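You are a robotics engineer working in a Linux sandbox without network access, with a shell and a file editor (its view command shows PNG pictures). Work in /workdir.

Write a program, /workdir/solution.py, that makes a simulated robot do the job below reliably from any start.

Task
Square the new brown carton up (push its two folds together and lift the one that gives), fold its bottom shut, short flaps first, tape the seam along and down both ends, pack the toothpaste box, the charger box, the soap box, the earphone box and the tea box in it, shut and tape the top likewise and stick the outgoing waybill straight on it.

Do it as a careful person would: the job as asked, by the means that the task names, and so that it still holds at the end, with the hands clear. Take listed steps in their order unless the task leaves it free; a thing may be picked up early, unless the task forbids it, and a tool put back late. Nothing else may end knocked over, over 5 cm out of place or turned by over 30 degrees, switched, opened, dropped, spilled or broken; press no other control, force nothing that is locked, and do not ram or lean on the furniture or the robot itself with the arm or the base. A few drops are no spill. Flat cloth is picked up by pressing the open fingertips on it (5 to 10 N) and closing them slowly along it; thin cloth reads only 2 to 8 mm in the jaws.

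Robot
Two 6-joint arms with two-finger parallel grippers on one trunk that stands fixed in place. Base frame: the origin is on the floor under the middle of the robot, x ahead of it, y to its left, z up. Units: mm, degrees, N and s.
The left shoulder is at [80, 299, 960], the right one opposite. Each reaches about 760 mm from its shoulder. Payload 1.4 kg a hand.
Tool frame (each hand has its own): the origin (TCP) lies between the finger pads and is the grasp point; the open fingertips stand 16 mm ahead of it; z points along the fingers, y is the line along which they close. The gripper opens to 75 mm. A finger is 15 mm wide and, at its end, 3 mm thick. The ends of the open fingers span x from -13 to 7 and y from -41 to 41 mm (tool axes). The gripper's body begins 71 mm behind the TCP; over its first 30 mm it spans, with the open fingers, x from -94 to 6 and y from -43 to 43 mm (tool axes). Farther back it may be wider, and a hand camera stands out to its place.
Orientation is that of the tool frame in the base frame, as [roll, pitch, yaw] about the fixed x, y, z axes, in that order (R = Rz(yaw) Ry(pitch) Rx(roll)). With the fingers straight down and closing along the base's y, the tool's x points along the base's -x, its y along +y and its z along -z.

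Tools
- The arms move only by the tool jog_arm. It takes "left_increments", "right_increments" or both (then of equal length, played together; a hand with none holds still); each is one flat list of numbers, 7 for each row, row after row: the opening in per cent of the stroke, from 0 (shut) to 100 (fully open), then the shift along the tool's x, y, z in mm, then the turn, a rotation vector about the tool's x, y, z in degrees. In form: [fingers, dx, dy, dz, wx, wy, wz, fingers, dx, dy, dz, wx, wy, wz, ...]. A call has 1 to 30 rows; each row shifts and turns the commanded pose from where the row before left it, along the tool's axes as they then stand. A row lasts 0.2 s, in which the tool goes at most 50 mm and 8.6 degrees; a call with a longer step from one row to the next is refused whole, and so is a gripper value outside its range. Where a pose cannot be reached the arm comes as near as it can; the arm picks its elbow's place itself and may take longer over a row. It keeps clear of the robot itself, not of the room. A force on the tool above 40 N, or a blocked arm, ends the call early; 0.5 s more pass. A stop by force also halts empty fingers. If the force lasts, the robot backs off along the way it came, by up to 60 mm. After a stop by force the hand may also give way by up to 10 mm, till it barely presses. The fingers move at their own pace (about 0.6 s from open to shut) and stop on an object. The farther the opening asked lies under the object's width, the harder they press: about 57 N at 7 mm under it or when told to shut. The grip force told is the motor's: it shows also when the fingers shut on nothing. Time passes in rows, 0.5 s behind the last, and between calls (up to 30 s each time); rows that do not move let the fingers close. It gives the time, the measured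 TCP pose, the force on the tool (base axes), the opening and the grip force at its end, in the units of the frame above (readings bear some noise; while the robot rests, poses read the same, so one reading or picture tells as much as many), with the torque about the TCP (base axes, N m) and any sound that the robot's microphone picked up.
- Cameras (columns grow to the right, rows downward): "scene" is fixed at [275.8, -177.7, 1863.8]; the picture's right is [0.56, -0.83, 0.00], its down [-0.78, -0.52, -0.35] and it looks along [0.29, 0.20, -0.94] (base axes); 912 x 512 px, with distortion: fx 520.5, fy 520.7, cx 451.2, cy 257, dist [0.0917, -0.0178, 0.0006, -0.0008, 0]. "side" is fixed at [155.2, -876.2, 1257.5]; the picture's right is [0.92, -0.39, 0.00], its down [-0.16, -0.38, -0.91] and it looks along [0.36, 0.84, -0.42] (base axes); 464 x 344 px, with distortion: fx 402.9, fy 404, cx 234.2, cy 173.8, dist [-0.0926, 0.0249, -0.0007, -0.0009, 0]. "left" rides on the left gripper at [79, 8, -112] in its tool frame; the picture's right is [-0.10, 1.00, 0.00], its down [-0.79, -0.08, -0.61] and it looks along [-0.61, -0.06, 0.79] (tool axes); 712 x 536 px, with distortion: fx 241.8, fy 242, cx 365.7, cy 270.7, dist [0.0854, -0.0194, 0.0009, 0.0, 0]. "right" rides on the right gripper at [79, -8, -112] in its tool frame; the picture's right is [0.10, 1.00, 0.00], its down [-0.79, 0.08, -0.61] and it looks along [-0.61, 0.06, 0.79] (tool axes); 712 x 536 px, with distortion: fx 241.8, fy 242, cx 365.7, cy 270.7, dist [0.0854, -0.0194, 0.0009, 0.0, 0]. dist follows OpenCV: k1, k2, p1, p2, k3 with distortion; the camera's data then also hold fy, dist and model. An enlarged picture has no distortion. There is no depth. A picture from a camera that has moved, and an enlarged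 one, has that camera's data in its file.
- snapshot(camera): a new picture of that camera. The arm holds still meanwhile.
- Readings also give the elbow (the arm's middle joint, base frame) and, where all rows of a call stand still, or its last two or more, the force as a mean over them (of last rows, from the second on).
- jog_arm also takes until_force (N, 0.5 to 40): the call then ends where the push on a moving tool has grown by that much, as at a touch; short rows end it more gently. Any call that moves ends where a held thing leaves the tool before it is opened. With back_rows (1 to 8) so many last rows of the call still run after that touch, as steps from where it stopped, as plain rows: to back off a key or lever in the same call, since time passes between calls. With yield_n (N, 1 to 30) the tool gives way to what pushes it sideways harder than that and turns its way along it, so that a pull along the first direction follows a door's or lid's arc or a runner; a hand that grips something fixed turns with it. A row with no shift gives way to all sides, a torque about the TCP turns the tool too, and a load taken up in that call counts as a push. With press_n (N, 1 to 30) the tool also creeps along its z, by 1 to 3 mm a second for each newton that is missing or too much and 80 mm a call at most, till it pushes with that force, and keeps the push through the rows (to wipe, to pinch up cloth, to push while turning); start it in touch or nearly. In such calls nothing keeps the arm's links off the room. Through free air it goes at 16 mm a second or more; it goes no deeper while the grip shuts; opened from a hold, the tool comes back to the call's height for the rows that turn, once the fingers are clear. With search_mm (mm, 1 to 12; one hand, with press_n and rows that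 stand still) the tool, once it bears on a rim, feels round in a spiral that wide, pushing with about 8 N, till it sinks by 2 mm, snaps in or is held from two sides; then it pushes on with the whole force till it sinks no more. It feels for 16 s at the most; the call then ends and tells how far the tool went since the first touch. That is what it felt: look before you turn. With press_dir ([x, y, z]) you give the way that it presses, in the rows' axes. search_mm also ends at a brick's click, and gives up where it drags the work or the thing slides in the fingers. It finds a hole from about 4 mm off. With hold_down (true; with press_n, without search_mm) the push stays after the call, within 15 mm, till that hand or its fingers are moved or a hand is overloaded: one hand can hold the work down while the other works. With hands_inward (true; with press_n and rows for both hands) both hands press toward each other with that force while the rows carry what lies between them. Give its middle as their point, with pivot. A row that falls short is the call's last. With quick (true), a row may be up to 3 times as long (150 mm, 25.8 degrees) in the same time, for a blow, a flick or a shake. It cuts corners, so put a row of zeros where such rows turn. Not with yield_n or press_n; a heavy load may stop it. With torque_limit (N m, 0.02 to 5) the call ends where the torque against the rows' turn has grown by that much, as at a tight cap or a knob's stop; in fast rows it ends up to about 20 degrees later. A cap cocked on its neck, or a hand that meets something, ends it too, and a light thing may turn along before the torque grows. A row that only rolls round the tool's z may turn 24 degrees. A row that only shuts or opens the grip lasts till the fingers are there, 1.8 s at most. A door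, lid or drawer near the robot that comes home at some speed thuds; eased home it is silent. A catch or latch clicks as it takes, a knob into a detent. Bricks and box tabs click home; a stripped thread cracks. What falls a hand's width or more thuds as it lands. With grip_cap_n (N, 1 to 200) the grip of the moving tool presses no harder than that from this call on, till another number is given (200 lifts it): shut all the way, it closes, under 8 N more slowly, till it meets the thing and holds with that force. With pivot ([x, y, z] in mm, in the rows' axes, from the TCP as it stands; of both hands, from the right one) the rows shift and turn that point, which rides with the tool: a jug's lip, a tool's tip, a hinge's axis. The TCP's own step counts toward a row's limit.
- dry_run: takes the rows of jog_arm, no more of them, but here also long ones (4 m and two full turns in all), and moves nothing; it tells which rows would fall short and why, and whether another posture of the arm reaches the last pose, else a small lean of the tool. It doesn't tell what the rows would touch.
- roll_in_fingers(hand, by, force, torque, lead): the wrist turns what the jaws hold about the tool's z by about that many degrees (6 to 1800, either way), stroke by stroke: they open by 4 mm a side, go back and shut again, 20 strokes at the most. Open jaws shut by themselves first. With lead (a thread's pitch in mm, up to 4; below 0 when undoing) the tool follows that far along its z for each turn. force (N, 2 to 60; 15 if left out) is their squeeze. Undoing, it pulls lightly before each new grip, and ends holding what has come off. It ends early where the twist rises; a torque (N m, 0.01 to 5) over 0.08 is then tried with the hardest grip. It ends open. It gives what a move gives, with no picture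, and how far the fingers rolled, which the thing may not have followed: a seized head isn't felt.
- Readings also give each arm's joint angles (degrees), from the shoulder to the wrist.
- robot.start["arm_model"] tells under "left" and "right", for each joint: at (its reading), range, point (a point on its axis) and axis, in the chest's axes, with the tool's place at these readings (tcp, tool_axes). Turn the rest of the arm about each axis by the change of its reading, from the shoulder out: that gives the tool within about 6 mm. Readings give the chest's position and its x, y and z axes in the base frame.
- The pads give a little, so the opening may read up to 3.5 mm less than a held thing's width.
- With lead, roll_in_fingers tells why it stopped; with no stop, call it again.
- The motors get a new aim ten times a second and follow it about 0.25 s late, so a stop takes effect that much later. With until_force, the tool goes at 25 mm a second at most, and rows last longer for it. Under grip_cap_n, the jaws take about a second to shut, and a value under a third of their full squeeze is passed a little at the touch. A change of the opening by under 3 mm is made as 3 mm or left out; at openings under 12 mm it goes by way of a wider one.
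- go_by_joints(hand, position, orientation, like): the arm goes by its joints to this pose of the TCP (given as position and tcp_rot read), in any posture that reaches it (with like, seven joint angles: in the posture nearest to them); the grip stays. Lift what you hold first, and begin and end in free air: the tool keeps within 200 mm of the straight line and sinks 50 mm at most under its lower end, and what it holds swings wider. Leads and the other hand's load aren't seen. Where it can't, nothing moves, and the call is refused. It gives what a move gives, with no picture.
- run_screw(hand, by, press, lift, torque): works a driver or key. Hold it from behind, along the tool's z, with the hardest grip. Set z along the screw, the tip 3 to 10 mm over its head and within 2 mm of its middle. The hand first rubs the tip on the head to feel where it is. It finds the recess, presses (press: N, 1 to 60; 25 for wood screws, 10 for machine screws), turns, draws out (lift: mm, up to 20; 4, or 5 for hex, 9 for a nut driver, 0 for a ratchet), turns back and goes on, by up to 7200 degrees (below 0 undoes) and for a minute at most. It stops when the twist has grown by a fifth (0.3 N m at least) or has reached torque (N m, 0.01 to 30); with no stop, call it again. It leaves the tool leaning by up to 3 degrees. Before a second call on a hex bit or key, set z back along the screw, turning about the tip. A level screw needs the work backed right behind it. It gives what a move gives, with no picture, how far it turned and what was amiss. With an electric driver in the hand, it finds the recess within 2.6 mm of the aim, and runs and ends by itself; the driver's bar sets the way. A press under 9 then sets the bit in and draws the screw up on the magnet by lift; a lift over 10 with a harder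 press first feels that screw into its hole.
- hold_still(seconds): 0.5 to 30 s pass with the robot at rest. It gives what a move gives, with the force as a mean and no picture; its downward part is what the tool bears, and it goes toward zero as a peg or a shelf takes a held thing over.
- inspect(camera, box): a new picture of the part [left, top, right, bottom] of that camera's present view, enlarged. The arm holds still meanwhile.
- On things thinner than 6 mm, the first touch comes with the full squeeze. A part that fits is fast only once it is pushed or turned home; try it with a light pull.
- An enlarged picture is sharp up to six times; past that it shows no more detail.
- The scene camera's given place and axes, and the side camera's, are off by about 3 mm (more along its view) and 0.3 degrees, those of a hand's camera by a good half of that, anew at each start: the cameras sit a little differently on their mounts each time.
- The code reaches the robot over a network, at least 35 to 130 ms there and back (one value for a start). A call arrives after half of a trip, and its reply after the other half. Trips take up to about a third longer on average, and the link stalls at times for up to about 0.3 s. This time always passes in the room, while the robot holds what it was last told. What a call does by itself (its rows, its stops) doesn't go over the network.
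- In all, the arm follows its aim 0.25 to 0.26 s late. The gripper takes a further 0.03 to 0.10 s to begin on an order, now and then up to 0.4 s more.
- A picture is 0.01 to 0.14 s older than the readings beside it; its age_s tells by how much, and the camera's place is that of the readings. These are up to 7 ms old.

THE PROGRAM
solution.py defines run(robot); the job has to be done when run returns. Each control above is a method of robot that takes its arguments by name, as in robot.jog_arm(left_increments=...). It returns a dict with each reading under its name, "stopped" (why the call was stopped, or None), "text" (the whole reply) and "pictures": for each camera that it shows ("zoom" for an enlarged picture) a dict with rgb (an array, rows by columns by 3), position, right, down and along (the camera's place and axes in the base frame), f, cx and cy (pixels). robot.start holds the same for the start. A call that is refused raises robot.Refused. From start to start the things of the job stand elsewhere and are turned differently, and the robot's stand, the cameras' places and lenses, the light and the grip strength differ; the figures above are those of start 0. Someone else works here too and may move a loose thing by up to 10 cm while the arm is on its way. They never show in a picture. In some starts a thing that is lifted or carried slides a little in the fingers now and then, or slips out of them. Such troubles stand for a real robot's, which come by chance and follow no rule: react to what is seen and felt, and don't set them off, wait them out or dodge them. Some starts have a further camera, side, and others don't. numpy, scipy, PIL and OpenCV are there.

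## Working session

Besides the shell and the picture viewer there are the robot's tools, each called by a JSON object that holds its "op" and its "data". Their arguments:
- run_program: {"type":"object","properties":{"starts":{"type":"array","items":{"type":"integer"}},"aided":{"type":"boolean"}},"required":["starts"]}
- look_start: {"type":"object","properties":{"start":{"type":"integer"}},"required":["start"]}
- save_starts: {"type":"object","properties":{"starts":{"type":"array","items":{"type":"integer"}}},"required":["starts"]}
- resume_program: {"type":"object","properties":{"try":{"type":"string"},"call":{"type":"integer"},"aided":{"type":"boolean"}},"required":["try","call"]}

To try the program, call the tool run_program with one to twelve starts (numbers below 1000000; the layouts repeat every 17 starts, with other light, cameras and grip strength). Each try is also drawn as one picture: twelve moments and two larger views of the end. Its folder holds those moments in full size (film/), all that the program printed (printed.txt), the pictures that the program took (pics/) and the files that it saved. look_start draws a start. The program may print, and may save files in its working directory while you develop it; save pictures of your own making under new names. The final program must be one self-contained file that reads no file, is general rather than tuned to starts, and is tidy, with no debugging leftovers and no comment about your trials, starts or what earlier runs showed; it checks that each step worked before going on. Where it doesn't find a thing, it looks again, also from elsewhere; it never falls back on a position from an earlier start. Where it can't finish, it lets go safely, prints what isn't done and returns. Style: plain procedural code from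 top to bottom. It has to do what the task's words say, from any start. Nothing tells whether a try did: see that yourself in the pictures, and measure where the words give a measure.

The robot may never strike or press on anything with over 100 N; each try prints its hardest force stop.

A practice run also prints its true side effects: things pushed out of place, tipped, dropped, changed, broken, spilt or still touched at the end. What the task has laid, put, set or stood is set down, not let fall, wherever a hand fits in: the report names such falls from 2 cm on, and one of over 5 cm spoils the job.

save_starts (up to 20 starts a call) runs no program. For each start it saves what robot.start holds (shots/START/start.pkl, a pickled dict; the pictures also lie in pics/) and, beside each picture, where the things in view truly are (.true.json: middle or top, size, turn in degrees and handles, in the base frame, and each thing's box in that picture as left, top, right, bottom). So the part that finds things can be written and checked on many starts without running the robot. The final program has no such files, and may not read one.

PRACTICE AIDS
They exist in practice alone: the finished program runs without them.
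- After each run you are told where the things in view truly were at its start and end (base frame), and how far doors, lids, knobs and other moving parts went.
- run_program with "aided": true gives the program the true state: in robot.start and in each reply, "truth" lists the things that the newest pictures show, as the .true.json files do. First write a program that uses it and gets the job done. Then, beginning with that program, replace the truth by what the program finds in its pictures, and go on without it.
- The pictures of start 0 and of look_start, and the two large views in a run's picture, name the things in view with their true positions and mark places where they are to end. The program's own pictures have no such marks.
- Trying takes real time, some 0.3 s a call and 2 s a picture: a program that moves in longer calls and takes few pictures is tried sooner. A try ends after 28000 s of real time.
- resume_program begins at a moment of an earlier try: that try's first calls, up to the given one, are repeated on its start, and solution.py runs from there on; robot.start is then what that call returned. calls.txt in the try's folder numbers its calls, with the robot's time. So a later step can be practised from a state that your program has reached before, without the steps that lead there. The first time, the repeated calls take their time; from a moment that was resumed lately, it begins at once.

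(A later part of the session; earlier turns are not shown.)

```bash
cd /workdir && cat src/g_open.py
```

```text
# ---------------------------------------------------------------- handling the carton

def left_fold():
    """On the table under the lying carton's left fold: y points along the long walls, away from the carton."""
    box = STATE['carton']
    return pose(box['pose'][:3, 3] * [1, 1, 0] + TABLE * Z, rot(Z, seam_heading(box) - 90)) @ shift(0, (LENGTH + WIDTH * cos(box['corner'])) / 2)


def at_left_fold(F, pitch, aside, slide, up, roll=35):
    return F @ placed([aside, -slide, up], rot(Y, -pitch) @ rot(X, -roll) @ lean(), TIP - 3 * Y)


def site_of(box):
    return np.r_[box['pose'][:2, 3], seam_heading(box)]


def drag_carton(site, span):
    """Slides the carton to a site under two fingertips, which press on its top this far from its middle."""
    box = STATE['carton']
    top = corners(panels(box))[..., 2].max() - 1
    stations = 2 + int(np.abs(site - site_of(box)) @ [1, 1, 2] / 60)
    frames = [pose([*at[:2], top], rot(Z, at[2] - 90)) for at in np.linspace(site_of(box), site, stations)]
    options = [(inward, tilt, ahead) for inward in (0, 30, 60) for tilt in (0, 10, 20, 30, 40) for ahead in (-30, 0, 30)]
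    ways, other = {}, None
    for hand in HANDS:
        tries = np.array([[placed(xf(F, [ahead, span * SIDE[hand], 0]), lean(-inward * SIDE[hand], tilt), TIP) for F in frames]
                          for inward, tilt, ahead in options])
        scores = rate(hand, np.concatenate([shift(z=25) @ tries[:, :1], tries], 1), surroundings('carton'), 0)
        ways[hand] = choose('press on the carton', tries, np.minimum(scores, 20) + [sin(o[0]) * o[1] / 4 - abs(o[2]) / 10 for o in options])
    bring({hand: shift(z=25) @ ways[hand][0] for hand in HANDS}, 0)
    if carton_moved():
        return drag_carton(site, span)
    follow(10, **{hand: [way[0], (way[0], -8 * Z)] for hand, way in ways.items()})
    for k in range(1, stations):
        follow(10, **{hand: (way[k], 2.5 * unit(way[k][:3, 3] - way[k - 1][:3, 3]) - 8 * Z) for hand, way in ways.items()})
        for hand in HANDS:
            trim(hand, Z, 0.7, turning=False)
        report('dragged')
    for hand in HANDS:
        relax(hand)
    follow(10, **{hand: [way[-1], lifted(hand, 45, way[-1])] for hand, way in ways.items()})
    STATE['carton'] = moved(box, site, 1, 0, 0)


def move_carton(site, span, within=40):
    """Drags the carton until it stands at the site. It turns less than the fingertips do."""
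    for _ in range(4):
        off = site - site_of(STATE['carton'])
        if np.abs(off) @ [1, 1, 3] < within:
            return
        drag_carton(site + off * [0, 0, 0.2], span)
        withdraw()
    fail('the carton does not slide')


def flat_site():
    return np.array([max(375, STATE['front'] + 90), 10, 90])


def working_room():
    """The part of the table that the carton and the left hand at its fold need."""
    x, y, _ = flat_site()
    return [block([x + 15, y, TABLE], 0, [310, 400, 10]), block([x, y + 190, TABLE], 0, [130, 150, 10])]


def slide_flat_carton():
    """Slides the flat carton to where both arms are strong, square to the robot."""
    now, best = site_of(STATE['carton']), flat_site()
    sites = [best + [x, y, seam] for x in range(-10, 61, 10) for y in range(-30, 61, 10) for seam in (-5, 0, 5)]

    def sheet(site):
        return [block([*site[:2], TABLE], site[2], [374, 252, 10])]

    site = choose('lay the carton', sites, [50 + min(20, room_for(sheet(site))) + min(0, room_for(sheet((site + now) / 2)))
                                            - np.abs(site - best) @ [0.4, 0.2, 1] for site in sites])
    move_carton(site, 115, 32)


def push_folds_together(force, roll):
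    """Squeezes the flat carton between the shut fingers and lifts it until it gives."""
    F = left_fold()
    along, free = F[:3, 1], surroundings('carton')

    def right_at(pitch, aside, slide, angle, up=0):
        place = [aside, -slide - LENGTH - 3 - WIDTH * cos(angle), 140 * sin(angle) + up]
        return F @ placed(place, rot(Y, -pitch) @ rot(X, 3 + angle / 6) @ lean(), TIP + 3 * Y)

    options = [(pitch, aside) for pitch in (0, 8, 16, 24, 32) for aside in (0, -15, 15)]
    cost = np.array([pitch / 4 + abs(aside) / 5 for pitch, aside in options])
    low = choose('reach the left fold', options, np.minimum(15, rate(
        'left', [[at_left_fold(F, *o, slide, 0) for slide in (-10, 60)] for o in options], free, 0) + 12) - cost + 12)
    high = choose('reach the right fold', options, np.minimum(15, rate(
        'right', [[right_at(*o, 8, 0), right_at(*o, 60, 100)] for o in options], free, 0) + 6) - cost + 12)

    def left(slide, up, push=None, down=0):
        T = at_left_fold(F, *low, slide, up + table['left'], roll)
        return T if push is None else (T, -push * along - down * Z)

    def right(slide, angle, up, push=None, down=0):
        T = right_at(*high, slide, angle, up + table['right'])
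        return T if push is None else (T, push * along - down * Z)

    def width():
        return (xf(where('left'), TIP) - xf(where('right'), TIP)) @ along

    table = {'left': 0, 'right': 0}
    bring({'left': left(-22, 22), 'right': right(20, 0, 22)}, 0)
    if carton_moved():
        return
    table = touch_down(left=left(-22, 0), right=right(20, 0, 0))
    follow(6, left=[left(-22, 3), left(-8, 3), left(-8, 3, 0, 4), left(0, 3, 6, 4)],
           right=[right(20, 0, 2), right(7, 0, 2), right(7, 0, 0, 0, 3), right(0, 0, 0, 6, 4)])
    gave = False
    if off_aim('left')[2] < 5.5:
        follow(10, left=left(0, 3, force, 4), right=right(0, 0, 0, min(force, 17), 0.6 * force))
    if off_aim('left')[2] < 9 and off_aim('left') @ along > -28:
        flat = width()
        follow(6, left=left(0, 28, force), right=right(0, 0, 0, min(force, 17), 0.6 * force))
        report('left up')
        if off_aim('left') @ along > -35:
            follow(8, left=[left(0, 28, force), left(0, 8, 15)], right=[right(0, 6, 6, min(force, 18)), right(0, 22, 4, 15)])
            report('right up %.0f' % (flat - width()))
            gave = flat - width() > 8
    STATE['otherwise'] = [STATE['carton'], set_down({**STATE['carton'], 'corner': 45}, xf(F, [0, -60 - (LENGTH + WIDTH * cos(45)) / 2, 0]), STATE['carton']['pose'][:3, :3])]
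    if gave:
        stations = [(32, 10), (45, 7), (62, 6), (80, 5), (95, 5)]
        follow(10, left=[left(0, 4, push, 1) for _, push in stations], right=[right(0, angle, 0, push) for angle, push in stations])
        follow(12, left=[left(0, 16, 5), left(60, 16, 5)], right=[right(0, 95, 0, 5), right(60, 95, 0, 5)])
        report('open')
        follow(12, left=[left(60, 16, 2), left(55, 16), left(40, 20), left(20, 45)],
               right=[right(60, 75, 0, 2), right(60, 55, 0), right(60, 30, 0), right(85, 30, 45)])
        STATE['carton'] = STATE['otherwise'][1]
    else:
        print('again push')
        follow(10, left=[left(0, 3, 4, 2), left(-15, 20)], right=[right(0, 0, 0, 4, 2), right(15, 0, 20)])
    withdraw(corner=30)


def bend_past_square():
    """Takes the raised fold between the open fingers and bends the walls well past square, since they spring back."""
    F, box = left_fold(), STATE['carton']
    along, free, corner = F[:3, 1], surroundings('carton'), box['corner']

    def right_at(pitch, angle, up=0, back=0):
        place = [0, -back - LENGTH - 3 - WIDTH * cos(angle), 138 * sin(angle) - 1 + up]
        return F @ placed(place, rot(Y, -pitch) @ rot(X, 24) @ lean(), TIP - 20 * Y)

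    pitches = [0, 8, 16, 24, 32]
    low = choose('reach the left fold', pitches, rate('left', [[at_left_fold(F, p, 0, -12, 0)] for p in pitches], free, 0) + 10)
    high = choose('reach the right fold', pitches, rate('right', [[right_at(p, a) for a in (corner, 90, 135)] for p in pitches], free, 40))
    bring({'left': at_left_fold(F, low, 0, -24, 22), 'right': right_at(high, corner, 30, 10)}, {'left': 0, 'right': 53})
    if carton_moved():
        return
    table = touch_down(left=at_left_fold(F, low, 0, -24, 0))['left']
    follow(10, left=[at_left_fold(F, low, 0, slide, table + 4) for slide in (-24, -8)], right=right_at(high, corner, 0, 8))
    STATE['otherwise'] = [box]
    follow(10, left=[(at_left_fold(F, low, 0, 0, table + 3), -4 * along - 3 * Z)],
           right=[(right_at(high, angle), 3 * along - np.clip(angle - 55, 0, 42) / 6 * Z) for angle in np.linspace(corner, 100, 4)])
    report('square')
    follow(20, left=[at_left_fold(F, low, 0, -20, 8), at_left_fold(F, low, 0, -70, 70)])
    STATE['carton'] = set_down({**box, 'corner': 125}, xf(F, [0, -70, 0]), box['pose'][:3, :3])
    park('left')
    follow(10, right=[(right_at(high, angle), -3 * Z) for angle in (110, 120, 130, 138)])
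    report('over')
    wait(10)
    follow(10, right=[right_at(high, angle, 5) for angle in (125, 110, 95, 80)] + [right_at(high, 80, 50)])
    STATE['carton'] = set_down({**box, 'corner': 85}, xf(F, [0, -116, 0]), box['pose'][:3, :3])
    withdraw(corner=15)


def square_up():
    for force, roll in ((21, 38), (23, 35), (23, 41), (26, 38), (26, 32), (28, 40), (28, 35), (26, 36)):
        if STATE['carton']['corner'] < 20:
            slide_flat_carton()
            push_folds_together(force, roll)
        if 20 <= STATE['carton']['corner'] < 72:
            bend_past_square()
        if STATE['carton']['corner'] >= 72:
            return
    fail('the carton does not open')


def work_site():
    """Where the carton is folded and taped, and its heading: there the arms need not cross while the gun goes round it."""
    return np.array([max(405, STATE['front'] + 95), -50, 141])


def moved(box, site, share, roll, lift):
    """The carton when it has gone this share of the way to a site, rolled about its length and lifted."""
    now = site_of(box)
    x, y, seam = now + (site - now) * share
    return set_down(box, (x, y), rot(Z, seam) @ rot(X, roll) @ rot(Z, -now[2]) @ box['pose'][:3, :3], lift)


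def stand_up(last_bend):
    """Pinches the upper flap of the lying carton and stands it up at the work site. Bending the flap in eases a high reach."""
    box, site = STATE['carton'], work_site()
    if is_upright(box):
        return
    way = [moved(box, site, *step) for step in ((0, 0, 0), (0, 12, 6), (0.2, 25, 22), (0.5, 45, 26))]
    standing = moved(box, site, 1, 90, 0)
    edge = pose(xf(standing['pose'], [0, WIDTH / 2, 0]) * [1, 1, 0] + TABLE * Z, rot(Z, site[2]))
    way += [{**box, 'pose': edge @ pose(lift * Z, rot(X, -tilt)) @ inv(edge) @ standing['pose']} for tilt, lift in ((18, 20), (18, 0), (10, 0), (3, 0))]
    bends = (-16, -6, 0, 0, 0, 0, last_bend / 2, last_bend)

    def pinching(slant, flip, aside):
        grip = pose([aside, BOARD / 2, 52], rot(Y, slant) @ axes(-Z, flip * Y))
        poses = [b['pose'] @ flap_frame(3, bend, b['corner']) @ grip for b, bend in zip(way, bends)]
        poses[0][:3, 3] = (box['pose'] @ flap_frame(3, box['flaps'][3], box['corner']) @ grip)[:3, 3]
        return [poses[0] @ shift(z=-60)] + poses + [pose(poses[-1][:3, 3] + 62 * Z, rot(edge[:3, 0], -12) @ poses[-1][:3, :3])]

    options = [(slant, flip, aside) for slant in range(-15, 61, 15) for flip in (1, -1) for aside in (-75, -50, -25, 0)]
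    scores = rate('right', [pinching(*o) for o in options], surroundings('carton'), 37)
    poses = pinching(*choose('pinch the flap', options, np.minimum(scores, 20) + [o[2] / 15 for o in options]))
    travel('right', poses[0], surroundings(), 50)
    settle('right')
    if carton_moved():
        return stand_up(last_bend)
    follow(15, right=poses[1])
    fingers(5, right=0)
    report('pinched %.1f' % finger_gap('right'))
    check_pinch('right')
    STATE['otherwise'] = [box, standing]
    follow(12, 4, right=poses[2:6])
    report('up')
    settle('right', within=4)
    follow(8, 3, right=poses[6:9])
    report('down')
    fingers(4, right=25)
    follow(15, openings={'right': 70}, right=poses[9])
    STATE['carton'] = standing
    withdraw(corner=4)
    if not is_upright(STATE['carton']):
        fail('the carton does not stand')


def lay_down():
    """Squeezes the standing carton between two fingertips and tips it away from the robot, on to its side.

    The tips hold only while they stand nearly square to the walls, so they keep their slant and spin as the carton rolls.
    """
    box = STATE['carton']
    C = box['pose']
    rolls = (0, 12, 26, 42, 58, 74, 88)
    way = [moved(box, site_of(box), 0, roll, 5 * sin(2 * roll))['pose'] for roll in rolls]
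    ways, pushes = {}, {}
    for k, hand in enumerate(HANDS):
        spot = xf(wall_frame(k, box['corner']), [-50 * SIDE[hand], BOARD + 2, -24])
        pushes[hand] = -(C @ wall_frame(k, box['corner']))[:3, 1]
        slants = [cos(15) * pushes[hand] + sin(15) * C[:3, :3] @ [0, -sin(pitch), -cos(pitch)] for pitch in range(20, 101, 10)]
        tries = np.array([[placed(xf(T, spot), axes(along, rot(C[:3, 0], spin + roll) @ Z), TIP) for roll, T in zip(rolls, way)]
                          for along in slants for spin in range(0, 360, 15)])
        ends = pose(-30 * pushes[hand]) @ tries[:, [0, -1]]
        ways[hand] = choose('take the carton by its ends', tries, overall(*(rate(hand, poses, surroundings('carton'), 0) for poses in (tries, ends))))

    def holding(k, inward, force=0):
        return {hand: (pose(inward * pushes[hand]) @ ways[hand][k], force * pushes[hand]) for hand in HANDS}

    bring({hand: T for hand, (T, _) in holding(0, -25).items()}, 0)
    if carton_moved():
        return lay_down()
    report('near')
    STATE['otherwise'] = [box, moved(box, site_of(box), 0, 90, 0)]
    follow(6, **holding(0, 2))
    follow(8, **holding(0, 4, 9))
    report('squeezed')
    for k in range(1, len(rolls)):
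        follow(10, 4, **holding(k, 4, 9))
        for hand in HANDS:
            trim(hand, pushes[hand], 0.5, turning=False)
        report('rolled')
    for hand in HANDS:
        relax(hand)
    follow(8, **holding(-1, 0))
    follow(12, **holding(-1, -30))
    STATE['carton'] = STATE['otherwise'][1]
    withdraw()


def lay_on_side():
    """Lays the carton down with its open end towards the robot; from then on that is the end that is worked on."""
    if is_upright(STATE['carton']):
        move_carton(np.array([max(430, STATE['front'] + 115), 0, 90]), 80)
        lay_down()
    box = STATE['carton']
    if is_upright(box):
        fail('the carton does not tip over')
    STATE['carton'] = carton(box['pose'] @ pose(np.zeros(3), rot(X, 180)), 180 - box['corner'], box['flaps'][[4, 5, 7, 6, 0, 1, 3, 2]])
    STATE['flipped'] = True
```

```bash
cd /workdir && cat src/h_flaps.py src/i_pick.py
```

```text
# ---------------------------------------------------------------- folding the flaps
# A style of folding is the hand's rotation and the point of it that pushes.

FLEX = 0.7      # mm by which fingers and card give for each N, unseen by the motors
FOLDER = ('left', 'right', 'right', 'left')
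PUSH_SPOTS = ((0, 58), (-8, 58), (-10, 58), (0, 58))
OVERBENT = 146


def touching(k, style, fold, force=0):
    """The pose in which the hand rests on a flap that is folded thus, and its push."""
    box = STATE['carton']
    frame = box['pose'] @ flap_frame(k, fold, box['corner'])
    return on_face(frame @ shift(0, -FLEX * force), style[0], PUSH_SPOTS[k], style[1]), -force * frame[:3, 1]


def on_flap(k, style, fold, force=0):
    T, push = touching(k, style, fold, force)
    return eased(FOLDER[k], T, style[1]), push


def folding_ways(k, last):
    """The styles in which a flap can be folded this far, the folds and poses that they pass, and their scores.

    Past square the shut fingers push. Otherwise the upper one of the open fingers does, and the lower one ends on the wall.
    """
    box, hand = STATE['carton'], FOLDER[k]
    wall = (box['pose'] @ wall_frame(k))[:3, :3]
    if last == OVERBENT:
        styles = [(lean(heading(-wall[:, 1]), tilt, spin + half), TIP)
                  for tilt in range(-20, 41, 10) for spin in range(-30, 31, 10) for half in (0, 180)]
    else:
        styles = [(wall @ rot(X, -tilt) @ rot(Y, slant) @ axes(-Z, flip * Y), TIP - 39 * flip * Y)
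                  for tilt in (32, 38) for slant in range(-40, 41, 10) for flip in (1, -1)]
    folds, gap = [-22, 20, *np.arange(last, 45, -20)[::-1]], 75 * (last != OVERBENT)
    ways = np.array([eased(hand, [touching(k, style, fold)[0] for fold in folds], style[1]) for style in styles])
    states = [surroundings('carton') + panels(with_folds(box, [k], max(fold, 0))) for fold in folds]
    if k == 1 and gap:
        states[-1] += [panels(with_folds(box, [3], fold))[7] for fold in (30, 60)]
    scores = [rate(hand, ways[:, j:j + 1], state, gap) for j, state in enumerate(states)]
    return styles, folds, ways, np.min(scores + [clearance(hand, posture(hand, ways[:, -1]), panels(box)[k:k + 1], 0) + 12], 0)


def pinching(held, grip, bend):
    return STATE['carton']['pose'] @ flap_frame(held, bend) @ grip


def brace(k, fold):
    """The unbraced carton would shear under the first push; leaning the pinched flap in presses its free end on the table."""
    return np.interp(fold, (30, 80), (18, 8)) * (k == 0)


def beside(hand, ways, others):
    """A score for how far each way stays from the other arm; a soft arm is told to go well beyond where it stands."""
    gaps = np.min([clearance(hand, q, [], 40, None, other) for q, other in zip(posture(hand, ways).transpose(1, 0, 2), others)], 0)
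    return np.minimum(gaps, gaps / 3)


def overall(*scores):
    """The least of these scores, with a little regard for the others."""
    scores = np.minimum(25, np.broadcast_arrays(*scores))
    return scores.min(0) + scores.sum(0) / 20


def push_flap(k, style, last, anchor):
    """Folds a flap step by step, going on only when the fingers have caught up. anchor gives the other hand's station."""
    hand, fold = FOLDER[k], 36
    ARM[hand]['point'] = style[1]
    follow(10, **{hand: on_flap(k, style, 0)})
    for _ in range(20):
        push = on_flap(k, style, fold, 7.5 + 1.5 * (k > 1))
        follow(12, **{hand: push, other_hand(hand): anchor(fold, push[1] * [1, 1, 0])})
        report('flap %d %d' % (k, fold))
        _, lag, out = (off_aim(hand) - off_aim(other_hand(hand)) * [1, 1, 0]) @ (STATE['carton']['pose'] @ flap_frame(k, fold))[:3, :3]
        caught_up = lag < 6 + 3 * (fold == 88) and out > -10
        if caught_up and fold == last:
            STATE['carton'] = with_folds(STATE['carton'], [k], 90)
            return
        trim(hand, gain=0.7)
        trim(other_hand(hand), Z, 0.6, turning=False)
        fold = min(last, fold + 13 * caught_up)
    fail('a flap does not fold')


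def flap_grips(s):
    return [pose([s, BOARD / 2, 56], rot(Y, slant) @ axes(-Z, flip * Y)) for slant in range(-70, 71, 5) for flip in (1, -1)]


def check_pinch(hand):
    if not 1 < finger_gap(hand) < 7:
        fail('the flap is not between the fingers')


def true_up():
    """Pinches both short flaps and twists the standing carton square; it has sagged while it lay."""
    for _ in range(3):
        box, ways = STATE['carton'], {}
        if box['corner'] > 85.5:
            return
        for k, hand in enumerate(HANDS):
            tries = np.array([[box['pose'] @ flap_frame(k, 0, corner) @ grip for corner in (box['corner'], 102, 90)] for grip in flap_grips(0)])
            tries = np.concatenate([lifted(hand, 45, tries[:, :1]), tries, lifted(hand, 45, tries[:, 2:])], 1)
            free = surroundings('carton') + panels(box)[6:8]
            ways[hand] = choose('pinch a short flap', tries, overall(rate(hand, tries, free, 45), 25 + 20 * tries[:, 1, 2, 2] ** 2 - 20))
        bring({hand: way[0] for hand, way in ways.items()}, 60)
        if carton_moved():
            continue
        follow(12, **{hand: way[1] for hand, way in ways.items()})
        settle(*HANDS)
        fingers(5, left=0, right=0)
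        report('pinched')
        for k in (2, 3):
            follow(8, 3, **{hand: way[k] for hand, way in ways.items()})
            report('twisted')
            wait(5 if k == 2 else 0.5)
        fingers(4, left=40, right=40)
        follow(15, **{hand: way[4] for hand, way in ways.items()})
        STATE['carton'] = {**box, 'corner': 88}
        withdraw(corner=6)
    if STATE['carton']['corner'] < 83:
        fail('the carton does not stay square')


def fold_pinching(k, last, held, s, lock=0):
    """Folds a flap while the other hand holds the light carton by a standing flap, which it then bends in by `lock` over it."""
    box, hand = STATE['carton'], FOLDER[k]
    holder = other_hand(hand)
    styles, folds, ways, scores = folding_ways(k, last)
    grips = flap_grips(s)
    standing = box['pose'] @ flap_frame(held, box['flaps'][held], box['corner'])
    free = surroundings('carton') + [panels(box)[4 + j] for j in range(4) if j != held]
    grip_scores = overall(rate(holder, [[lifted(holder, 45, standing @ grip), standing @ grip] for grip in grips], free, 45),
                          rate(holder, [[pinching(held, grip, bend) for bend in (brace(k, 0), lock / 2, lock)] for grip in grips], free, 4))
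    pairs = [(i, j) for j in np.flatnonzero(grip_scores > -2) for i in np.argsort(-scores)[:25]]
    gaps = {j: beside(hand, ways, [as_obstacle(holder, posture(holder, pinching(held, grips[j], brace(k, fold) + lock * (fold == last))), 20)
                                   for fold in folds]) for j in {j for _, j in pairs}}
    i, j = choose('fold a flap', pairs, [overall(scores[i], grip_scores[j], gaps[j][i]) for i, j in pairs])
    print('   apart', [round(scores[i]), round(grip_scores[j]), round(gaps[j][i])])
    style, grip = styles[i], grips[j]
    bring({hand: ways[i][0], holder: lifted(holder, 45, standing @ grip)}, {hand: 100 * (last != OVERBENT), holder: 60})
    if carton_moved():
        return fold_pinching(k, last, held, s, lock)
    follow(12, **{holder: standing @ grip})
    settle(holder)
    fingers(5, **{holder: 0})
    report('pinched %.1f' % finger_gap(holder))
    check_pinch(holder)
    follow(8, 4, **{holder: (pinching(held, grip, brace(k, 0)), -5 * Z)})
    report('braced')
    STATE['carton'] = {**box, 'corner': 90}
    push_flap(k, style, last, lambda fold, push: (pinching(held, grip, brace(k, fold)), -push - 5 * Z))
    if lock:
        for bend in np.linspace(0, lock, 4)[1:]:
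            follow(8, 3, **{holder: (pinching(held, grip, bend), -8 * Z)})
            trim(holder, Z, 0.6, turning=False)
            report('lock')
    pinch = pinching(held, grip, brace(k, last) + 0.55 * lock)
    if k < 2:
        wait(12)
        relax(hand)
        follow(12, 3, **{hand: off_flap(k, style, last), holder: pinch})
    relax(holder)
    follow(**{holder: pinch})
    fingers(4, **{holder: 30})
    follow(15, **{holder: [pinch @ shift(z=-35), lifted(holder, 25, pinch @ shift(z=-35))]})
    STATE['carton'] = with_folds(STATE['carton'], [held], 0.55 * lock)
    return style


def fold_pressing(k):
    """Folds a long flap and stays on it, while the other hand holds the carton where it has just folded one."""
    hand = FOLDER[k]
    styles, folds, ways, scores = folding_ways(k, 88)
    gaps = beside(hand, ways, [other_arm(hand)] * len(folds))
    i = choose('fold a flap', range(len(styles)), overall(scores, gaps))
    print('   apart', [round(scores[i]), round(gaps[i])])
    travel(hand, ways[i][0], surroundings(), 100)
    settle(hand)
    pressing = ARM[other_hand(hand)]['aim']
    push_flap(k, styles[i], 88, lambda fold, push: (pressing, -push - 11 * Z))
    return styles[i]


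def off_flap(k, style, last):
    """The stations by which the fingers let a flap spring back and leave it."""
    return [on_flap(k, style, last - 25, 4), on_flap(k, style, 0.55 * last), lifted(FOLDER[k], 35, on_flap(k, style, 0.3 * last)[0])]


def withdraw(flaps=(), corner=1.0):
    for hand in HANDS:
        ARM[hand]['point'] = TIP
        park(hand)
    find_carton(flaps, corner)
    report('rest')


def fold_left_flap():
    """A short flap is bent far in, so that it stays down."""
    if STATE['carton']['flaps'][0] < 45:
        true_up()
    fold_pinching(0, OVERBENT, 1, 0)
    withdraw()


def fold_right_flap(packed):
    """Over the boxes there is no room to bend it far in; there the far long flap is leaned on it."""
    fold_pinching(1, 92 if packed else OVERBENT, 3, -85, 62 * packed)
    withdraw((3,))


def fold_long_flaps():
    far = fold_pinching(3, 88, 2, -25)
    near = fold_pressing(2)
    follow(left=on_flap(3, far, 88, 12), right=on_flap(2, near, 88, 12))
    wait(10)
    for hand in HANDS:
        relax(hand)
    follow(12, left=off_flap(3, far, 90), right=off_flap(2, near, 90))
    STATE['carton'] = with_folds(STATE['carton'], (2, 3), 53)
    withdraw((2, 3))


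# ---------------------------------------------------------------- picking and placing

def change(A, B):
    return np.linalg.norm(B[:2, 3] - A[:2, 3]) + abs(wrap(heading(B[:3, 0]) - heading(A[:3, 0])))


def search_near(name, views):
    """Looks for a thing round its known place. Tells how well it is seen, and where."""
    old = THINGS[name]
    yaw = heading(old[:3, 0])
    score, T = search(name, views, old[:2, 3], (130, 130), yaw + (np.arange(-84, 85, 12) if name in BOXES else np.arange(-48, 49, 12)))
    print('  near', name, round(score, 2), (T[:2, 3] - old[:2, 3]).round(), round(wrap(heading(T[:3, 0]) - yaw)))
    return score, T


def find_thing(name, hand):
    """Finds a thing exactly with a hand's camera. While it is not seen, searches the whole table and looks from elsewhere."""
    for choice in range(4):
        middle = corners(bulk(name, THINGS[name])).mean((0, 1))
        views = look_from(hand, middle, (260, 300, 340), surroundings(), choice)
        score, T = search_near(name, views) if views else (0, None)
        if score > 0.44 - 0.04 * choice:
            THINGS[name] = T
            return
        park(hand)
        views.append(look('scene'))
        look_round(views, surroundings())
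        THINGS[name] = search_table(name, views)[1]
    fail(f'the {name} is not to be seen')


def held_balls(name, grip):
    """Balls, in the tool's frame, that fill a thing held thus."""
    balls = []
    for middle, _, half in bulk(name, np.eye(4)):
        radius = min(half[1], half[2]) + 2
        counts = np.ceil(half[:2] / radius).astype(int)
        xs, ys = (np.linspace(-1, 1, count) * max(side - radius, 0) for count, side in zip(counts, half))
        balls += [(*xf(inv(grip), middle + [x, y, 0]), radius) for x in xs for y in ys]
    return np.array(balls)


def holds(hand, name):
    return abs(finger_gap(hand) + 1.5 - SHAPES[name][0]['size'][1]) < 5


def looks_alike(name, earlier, view):
    """How much two close pictures agree on the pattern of a thing's top, where it should lie."""
    patterns = []
    for seen, rim_width in ((earlier, 6), (view, 12)):
        rows = []
        for part in SHAPES[name][:2]:
            reach = [np.arange(-size // 2 - rim_width, size // 2 + rim_width) for size in (part['size'][0], max(SHAPES[name][-1]['size'][1], part['size'][1]))]
            points = grid(THINGS[name] @ shift(*part['at'], part['size'][2]), *reach)
            image, shown = sample(seen, tint(seen).transpose(1, 2, 0), points) * np.float32([2, 2, 1]), grow(unhidden(seen, points) > 0.01, -4)
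            rows.append(np.dstack([(cv2.GaussianBlur(image, (0, 0), 1.5) - cv2.GaussianBlur(image, (0, 0), 5)) * shown[..., None], shown]))
        patterns.append(rows)
    sums = sum(np.array([cv2.matchTemplate(*map(np.ascontiguousarray, pair), cv2.TM_CCORR) for pair in (
        (b[..., :3], a[..., :3]), (b[..., 3], (a[..., :3] ** 2).sum(2)), ((b[..., :3] ** 2).sum(2), a[..., 3]))]) for a, b in zip(*patterns))
    print('  alike', np.max(sums[0] / np.sqrt(sums[1] * sums[2] + 1)).round(2), sums[1].max().round())
    return np.max(sums[0] / np.sqrt(sums[1] * sums[2] + 1))


def reach_round(hand, name, grip, wary):
    """Lowers the open fingers round a thing. Tells whether they got there; when wary, also whether it has stayed in its place."""
    view = look(hand)
    score, T = search_near(name, [view, look('scene')])
    if change(THINGS[name], T) < 15 and score > 0.3:
        THINGS[name] = T
    elif wary:
        return False
    for height in (48, 20, 0):
        follow(12 if height > 20 else 8, **{hand: lifted(hand, height, THINGS[name] @ grip)})
        if height < 48 and off_aim(hand)[2] > 8:
            return False
        if height != 20:
            settle(hand)
            earlier, view = view, look(hand)
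            if looks_alike(name, earlier, view) < 0.35 and wary:
                return False
    return True


def pick(hand, name, best_grip, opening=100):
    """Takes a thing by the grip that suits where it lies, and lifts it. Gives that grip, in the thing's frame."""
    for attempt in range(6):
        before = THINGS[name]
        find_thing(name, hand)
        wary = attempt == 0 or change(before, THINGS[name]) > 15
        grip = best_grip()
        travel(hand, lifted(hand, 85, THINGS[name] @ grip), surroundings(), opening)
        if reach_round(hand, name, grip, wary):
            fingers(5, **{hand: 0})
            print('  gap', finger_gap(hand), off_aim(hand).round(1))
            if holds(hand, name):
                weight, centre = WEIGHTS[name]
                ARM[hand].update(held=held_balls(name, grip), weight=[(weight * Z, xf(inv(grip), centre))], load=(name, THINGS.pop(name), grip))
                follow(12, **{hand: lifted(hand, 70)})
                return grip
            fingers(4, **{hand: opening})
        print('again pick')
        follow(15, **{hand: lifted(hand, 85, THINGS[name] @ grip)})
    return fail(f'the {name} cannot be gripped')


def let_go(hand, opening):
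    ARM[hand].update(held=None, load=None, weight=[], point=TIP, trim=np.zeros(6))
    send({hand: [command(hand, ARM[hand]['q'])] * 2})
    fingers(4, **{hand: opening})


def put(hand, name, T, grip):
    """Sets the held thing down on the table at T."""
    travel(hand, lifted(hand, 45, T @ grip), surroundings())
    settle(hand)
    follow(8, **{hand: T @ grip})
    let_go(hand, 90)
    THINGS[name] = T
    follow(15, **{hand: lifted(hand, 85)})
```

```bash
cd /workdir && cat src/j_tape.py src/k_pack.py
```

```text
# ---------------------------------------------------------------- taping

ROLLER = np.array([230.0, -34, 28])
TAPE_WAY = [(-160, -50, 0), (-125, 0, 0), (-100, 12, 3), (-30, 12, 20), (40, 12, 35), (110, 12, 50), (137, -10, 54), (126, -64, 54), (200, 15, 30)]


def gun_grip(slant, reverse):
    """On the handle, as near to the roll as the fingers' sloping backs allow."""
    along = 42 if reverse else min(42, 23 + slant)
    return pose([along, 0, 25 if reverse else 30], rot(Y, -slant) @ lean(spin=180 * reverse))


def carrying_grip(*places):
    slants = range(40, 0, -5)
    scores = rate('right', [[up @ T @ gun_grip(slant, False) for T in places for up in (np.eye(4), shift(z=85))] for slant in slants],
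                  surroundings('gun'), 60)
    return gun_grip(choose('take the gun', slants, np.minimum(scores, 12)), False)


def gun_at(s, z, tilt):
    """The gun with its roller at s along the seam and z over the lid, its handle tilted forward from upright."""
    return STATE['carton']['pose'] @ placed([s, 5, z + LID], rot(Y, tilt) @ np.array([-Z, -X, Y]).T, ROLLER)


def gun_stand():
    """A free place where the gun can be put with one grip and taken with the reverse one, which taping needs."""
    site = work_site()
    box = [block([*site[:2], TABLE], site[2], [LENGTH + 50, WIDTH + 50, 10])]
    places = [pose([x, y, TABLE], rot(Z, yaw)) for x in range(220, 561, 20) for y in range(-480, -139, 20)
              for yaw in (*range(-110, -39, 10), *range(40, 111, 10))]
    grips = [carrying_grip(THINGS['gun']), gun_grip(0, True), gun_grip(20, True)]
    scores = np.minimum(20, rate('right', [[up @ T @ grip for grip in grips for up in (np.eye(4), shift(z=85))] for T in places], surroundings('gun'), 60))
    for k in np.flatnonzero(scores > -2):
        blocks = bulk('gun', places[k])
        x, y, _ = corners(blocks).reshape(-1, 3).T
        others = box + bulk('feeder', THINGS['feeder'])
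        scores[k] = min(scores[k], apart(blocks, others), x.min() - STATE['front'] + 20, y.min() - THINGS['feeder'][1, 3] + 80)
        scores[k] += 0.1 * min(apart(blocks, box), 60)
    return choose('turn the gun', places, scores)


def move_gun(goal):
    grip = pick('right', 'gun', lambda: carrying_grip(THINGS['gun'], goal), 90)
    put('right', 'gun', goal, grip)


def take_gun():
    """Takes the gun from its stand in the reverse grip."""
    def best_grip():
        grips = [gun_grip(slant, True) for slant in range(0, 26, 5)]
        return choose('hold the gun', grips, np.minimum(
            rate('right', [[THINGS['gun'] @ grip] for grip in grips], surroundings('gun'), 60) + 15,
            rate('right', [[gun_at(*at) @ grip for at in TAPE_WAY] for grip in grips], ROOM + STATE['walls'], 22)))

    grip = pick('right', 'gun', best_grip, 90)
    ARM['right']['point'] = xf(inv(grip), ROLLER)
    return grip


def hold_seam():
    """Presses both long flaps shut with the left hand's open fingers."""
    C = STATE['carton']['pose']

    def above(tilt, height):
        return C @ placed([45, 0, LID + 5 + height], lean(180, tilt), TIP)

    tilts = (30, 35, 40, 45)
    tilt = choose('hold the seam', tilts, rate('left', [[above(t, 0), above(t, 60)] for t in tilts], surroundings('carton'), 55) + np.array(tilts) / 2)
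    travel('left', above(tilt, 60), surroundings(), 70)
    settle('left')
    if carton_moved():
        return hold_seam()
    follow(8, left=[above(tilt, 35), (above(tilt, 15), -9 * Z), (above(tilt, 0), -18 * Z)])
    STATE['carton'] = with_folds(STATE['carton'], (2, 3), 90)
    report('held')


def hold_lid(grip):
    """Moves the left hand to the lid's far edge, out of the gun's way, and holds the carton down there."""
    C = STATE['carton']['pose']
    other = as_obstacle('right', posture('right', np.array([gun_at(*at) @ grip for at in TAPE_WAY[3:]])), 22, ARM['right']['held'])
    places = [C @ placed([s, -66, LID + 3], lean(towards, tilt, spin), TIP) for s in (-20, 20, 60)
              for towards in range(60, 151, 15) for tilt in (25, 35, 45) for spin in range(-180, 180, 30)]
    T = choose('hold the lid', places, rate('left', [[T, shift(z=45) @ T] for T in places], surroundings('carton'), 0, None, other))
    follow(10, left=[ARM['left']['aim'], lifted('left', 60)])
    travel('left', shift(z=45) @ T, surroundings(), 0)
    settle('left')
    follow(8, left=[T, (T, -14 * Z)])


def lay_tape(grip):
    """Rolls the tape up the right end, along the seam and down the left end, and cuts it."""
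    C = STATE['carton']['pose']

    def roll(s, z, tilt, inward=0, down=0, gain=0.7):
        force = C[:3, :3] @ [inward, 0, -down]
        follow(8, 3, right=(gun_at(s, z, tilt) @ grip, force), left=(ARM['left']['aim'], ARM['left']['force'] * Z - 0.5 * force * [1, 1, 0]))
        trim('right', unit(force) if force.any() else None, gain)
        s, side, z = xf(inv(C) @ where('right'), ARM['right']['point'])
        print('  roll', np.round([s, side, z - LID]), round(tilt), *[h[6:] for h in STATE['heard']]); STATE['heard'].clear()
        return s, z - LID

    travel('right', gun_at(-165, -50, 0) @ grip, surroundings())
    settle('right')
    roll(-140, -50, 0)
    roll(-125, -50, 0, 2)
    wall = roll(-123, -50, 0, 5)[0]
    for z, push in ((-32, 5), (-14, 4), (0, 2.5), (8, 2), (14, 2), (20, 2), (26, 2)):
        s, height = roll(wall, z, 0, push, gain=0.5)
        if s > wall + 7:
            break
    s = max(s, wall + 20)
    roll(s, height, 2, gain=0)
    roll(s + 3, 15, 3, down=4, gain=0.5)
    top = roll(s + 6, 15, 4, down=8, gain=0.5)[1]
    for s in np.arange(s + 26, -29, 22):
        top = roll(s, top, (s + 115) / 5, down=8)[1]
    report('first part')
    hold_lid(grip)
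    for s in np.linspace(s, 95, 6)[1:]:
        top = roll(s, top, (s + 115) / 4.3, down=8)[1]
    report('second part')
    save('edge')
    roll(108, top, 52, down=5, gain=0.5)
    roll(114, top, 52, down=1, gain=0.3)
    for s, z in ((128, top), (137, 0), (137, -12), (128, -14)):
        roll(s, z, 54, gain=0.4)
    roll(125, -14, 54, -2, gain=0.4)
    wall = roll(124, -14, 54, -5, gain=0.4)[0]
    for z in (-28, -42, -54, -64):
        wall = roll(wall, z, 54, -5, gain=0.6)[0]
    report('far wall')
    relax('right')
    for at in ((wall + 5, -60, 54), (150, -50, 45), (185, -20, 35), (200, 15, 30), (200, 50, 30)):
        roll(*at, gain=0)
    follow(10, left=[ARM['left']['aim'], lifted('left', 60)])
    report('cut')


def tape_seam():
    grip = take_gun()
    hold_seam()
    STATE['gun'] = grip
    save('gun')
    lay_tape(grip)
    park('left')
    put('right', 'gun', STATE['stand'], grip)
    park('right')
    find_carton(corner=3)
    report('taped')


# ---------------------------------------------------------------- packing

# Where each box goes: along the carton, across it, and how high above its floor. The left short flap keeps room to be bent in.
SLOTS = {'toothpaste box': (-20, -37, 0), 'charger box': (21, 31, 0), 'soap box': (-64, 31, 0),
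         'earphone box': (-26, 30, 34), 'tea box': (-22, -32, 34)}
PACKING_LEAN = 12


def box_grip(name, along, slant, spin, roll=0):
    """Across a box, in its frame. Rolled fingers go as deep as the table lets the lower one."""
    height = SHAPES[name][0]['size'][2]
    return placed([along, 0, max(height - 27 + abs(slant) / 3, 3 + 35 * abs(sin(roll)) + 8 * abs(sin(slant)))],
                  rot(X, roll) @ rot(Y, -slant) @ lean(spin=spin), TIP)


def in_slot(name):
    """The box as it is set down in the carton, leaning towards the middle, where the hand has room."""
    s, y, z = SLOTS[name]
    lift = SHAPES[name][0]['size'][1] / 2 * sin(PACKING_LEAN)
    return STATE['carton']['pose'] @ pose([s, y, z + lift - HALF_HEIGHT[0]], rot(X, PACKING_LEAN * np.sign(y)))


def packing_grips(name):
    """The grips on a box, and how much room each leaves the hand in the carton."""
    length, width, _ = SHAPES[name][0]['size']
    grips = np.array([box_grip(name, along, slant, spin) for along in np.linspace(-1, 1, 11) * min(length / 2 - 9, 30)
                      for slant in np.arange(-22.5, 23, 2.5) for spin in (0, 180)])
    ways = [[in_slot(name) @ grip, shift(z=25) @ in_slot(name) @ grip] for grip in grips]
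    return grips, rate('left', ways, ROOM + panels(STATE['carton'])[:8], width + 8) - np.abs(grips[:, 0, 3]) / 20


def taking(name, T, grips):
    """How well the left hand gets at a box that lies at T with each of these grips, from either end."""
    return np.array([rate('left', [[end @ grip, lifted('left', 60, end @ grip)] for grip in grips], surroundings(name), 75)
                     for end in (T, T @ pose(np.zeros(3), rot(Z, 180)))])


def best_of(what, name, grips, scores):
    """The best grip on a box; the box's known pose is turned end for end where that suits it."""
    both = overall(taking(name, THINGS[name], grips), scores)
    end, k = choose(what, list(np.ndindex(both.shape)), both.ravel())
    THINGS[name] = THINGS[name] @ pose(np.zeros(3), rot(Z, 180 * end))
    return grips[k]


def drag_nearer(name, grips):
    """Presses on a box that the fingers cannot get round, and drags it to where they can."""
    find_thing(name, 'left')
    T = THINGS[name]
    top = xf(T, [0, 0, SHAPES[name][0]['size'][2]])
    away = heading(top - JOINTS['left'][0][0])
    others = [part for other, at in THINGS.items() if other != name for part in bulk(other, at)] + [footprint(STATE['carton'])]
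    moves = [pose(-far * rot(Z, away + aside) @ X) for far in (45, 80) for aside in range(-75, 76, 25)]
    move = choose('drag a box', moves, [40 + overall(taking(name, move @ T, grips[::3]).max(), 10 + apart(
        bulk(name, move @ T) + bulk(name, blend(T, move @ T, 0.5)), others)) for move in moves])
    presses = [placed(top, lean(away + aside, tilt, spin), TIP) for aside in (-20, 0, 20) for tilt in range(0, 71, 10) for spin in (-90, 0, 90)]
    press = choose('press on a box', presses, overall(rate('left', [[shift(z=25) @ P, P, move @ P] for P in presses], surroundings(name), 0))
                   - [4 * P[2, 2] for P in presses])
    travel('left', shift(z=25) @ press, surroundings(), 0)
    settle('left')
    press = shift(z=touch_down(left=press)['left']) @ press
    follow(8, left=[(press, -5 * Z), (move @ press, 2.5 * unit(move[:3, 3]) - 5 * Z), move @ press, lifted('left', 30, move @ press)])
    THINGS[name] = move @ T
    find_thing(name, 'left')


def bring_near(name):
    """Moves a box that lies awkwardly to a free place from which it can be packed."""
    options = [(slant, spin, roll) for slant in range(-60, 61, 10) for spin in (0, 180) for roll in range(-24, 25, 4)]
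    grips = np.array([box_grip(name, 0, *option) for option in options])
    for _ in range(2):
        if taking(name, THINGS[name], grips).max() < 4:
            drag_nearer(name, grips)
    grip = pick('left', name, lambda: best_of('fetch a box', name, grips, [12 - abs(roll) / 3 - abs(slant) / 30 for slant, _, roll in options]))
    slant, spin, _ = options[int(np.argmin(np.abs(grips - grip).sum((1, 2))))]
    level = box_grip(name, 0, slant, spin)
    grips, scores = packing_grips(name)
    places = [pose([x, y, TABLE], rot(Z, yaw)) for x in range(int(STATE['front']) + 45, 581, 25)
              for y in range(220, int(STATE['left']) - 55, 25) for yaw in range(0, 360, 30)]
    fits = rate('left', [[T @ level, lifted('left', 60, T @ level), T @ grips[np.argmax(scores)]] for T in places], surroundings(), 75)
    for k in np.flatnonzero(fits > -2):
        blocks = bulk(name, places[k])
        edge = corners(blocks)[..., 0].min() - STATE['front']
        fits[k] = overall(fits[k], room_for(blocks) - 12, apart(blocks, working_room() + [footprint(STATE['carton'])]), edge)
    put('left', name, choose('put a box down', places, fits), level)
    park('left')


def clear_room():
    for name in BOXES:
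        if apart(bulk(name, THINGS[name]), working_room()) < -8:
            bring_near(name)


def way_in(low, gap):
    """Poses, from above the flaps down to this one, that keep the hand and the box clear of the carton."""
    C, way = STATE['carton']['pose'], [low]
    steps = [(tilt, along) for tilt in range(0, 16, 3) for along in range(-18, 19, 6)]
    for rise in (30, 35, 35, 35, 35, 40):
        body = xf(way[-1], [0, 0, -100])
        tries = np.array([placed(body + C[:3, :3] @ [along, 0, rise], rot(C[:3, 1], tilt) @ way[-1][:3, :3], [0, 0, -100]) for tilt, along in steps])
        scores = np.minimum(rate('left', tries[:, None], ROOM + panels(STATE['carton'])[:8], gap, ARM['left']['held']), 16)
        way.append(choose('enter the carton', tries, scores - [tilt / 6 + abs(along) / 12 for tilt, along in steps]))
    return way[::-1]


def pack_box(name):
    grips, scores = packing_grips(name)
    find_thing(name, 'left')
    if np.minimum(taking(name, THINGS[name], grips), scores).max() < min(8, scores.max() - 2):
        bring_near(name)
    grip = pick('left', name, lambda: best_of('pack a box', name, grips, scores))
    gap = SHAPES[name][0]['size'][1] + 9
    way = way_in(in_slot(name) @ grip, gap)
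    travel('left', way[0], surroundings())
    settle('left')
    report('above')
    for stations in (way[1:3], way[3:5], way[5:6]):
        follow(10, 4, left=stations)
        settle('left', within=2.5)
    follow(6, left=way[-1])
    report('in')
    let_go('left', gap / 0.75)
    follow(10, 4, left=way[::-1])
    report('out')
    withdraw()
```

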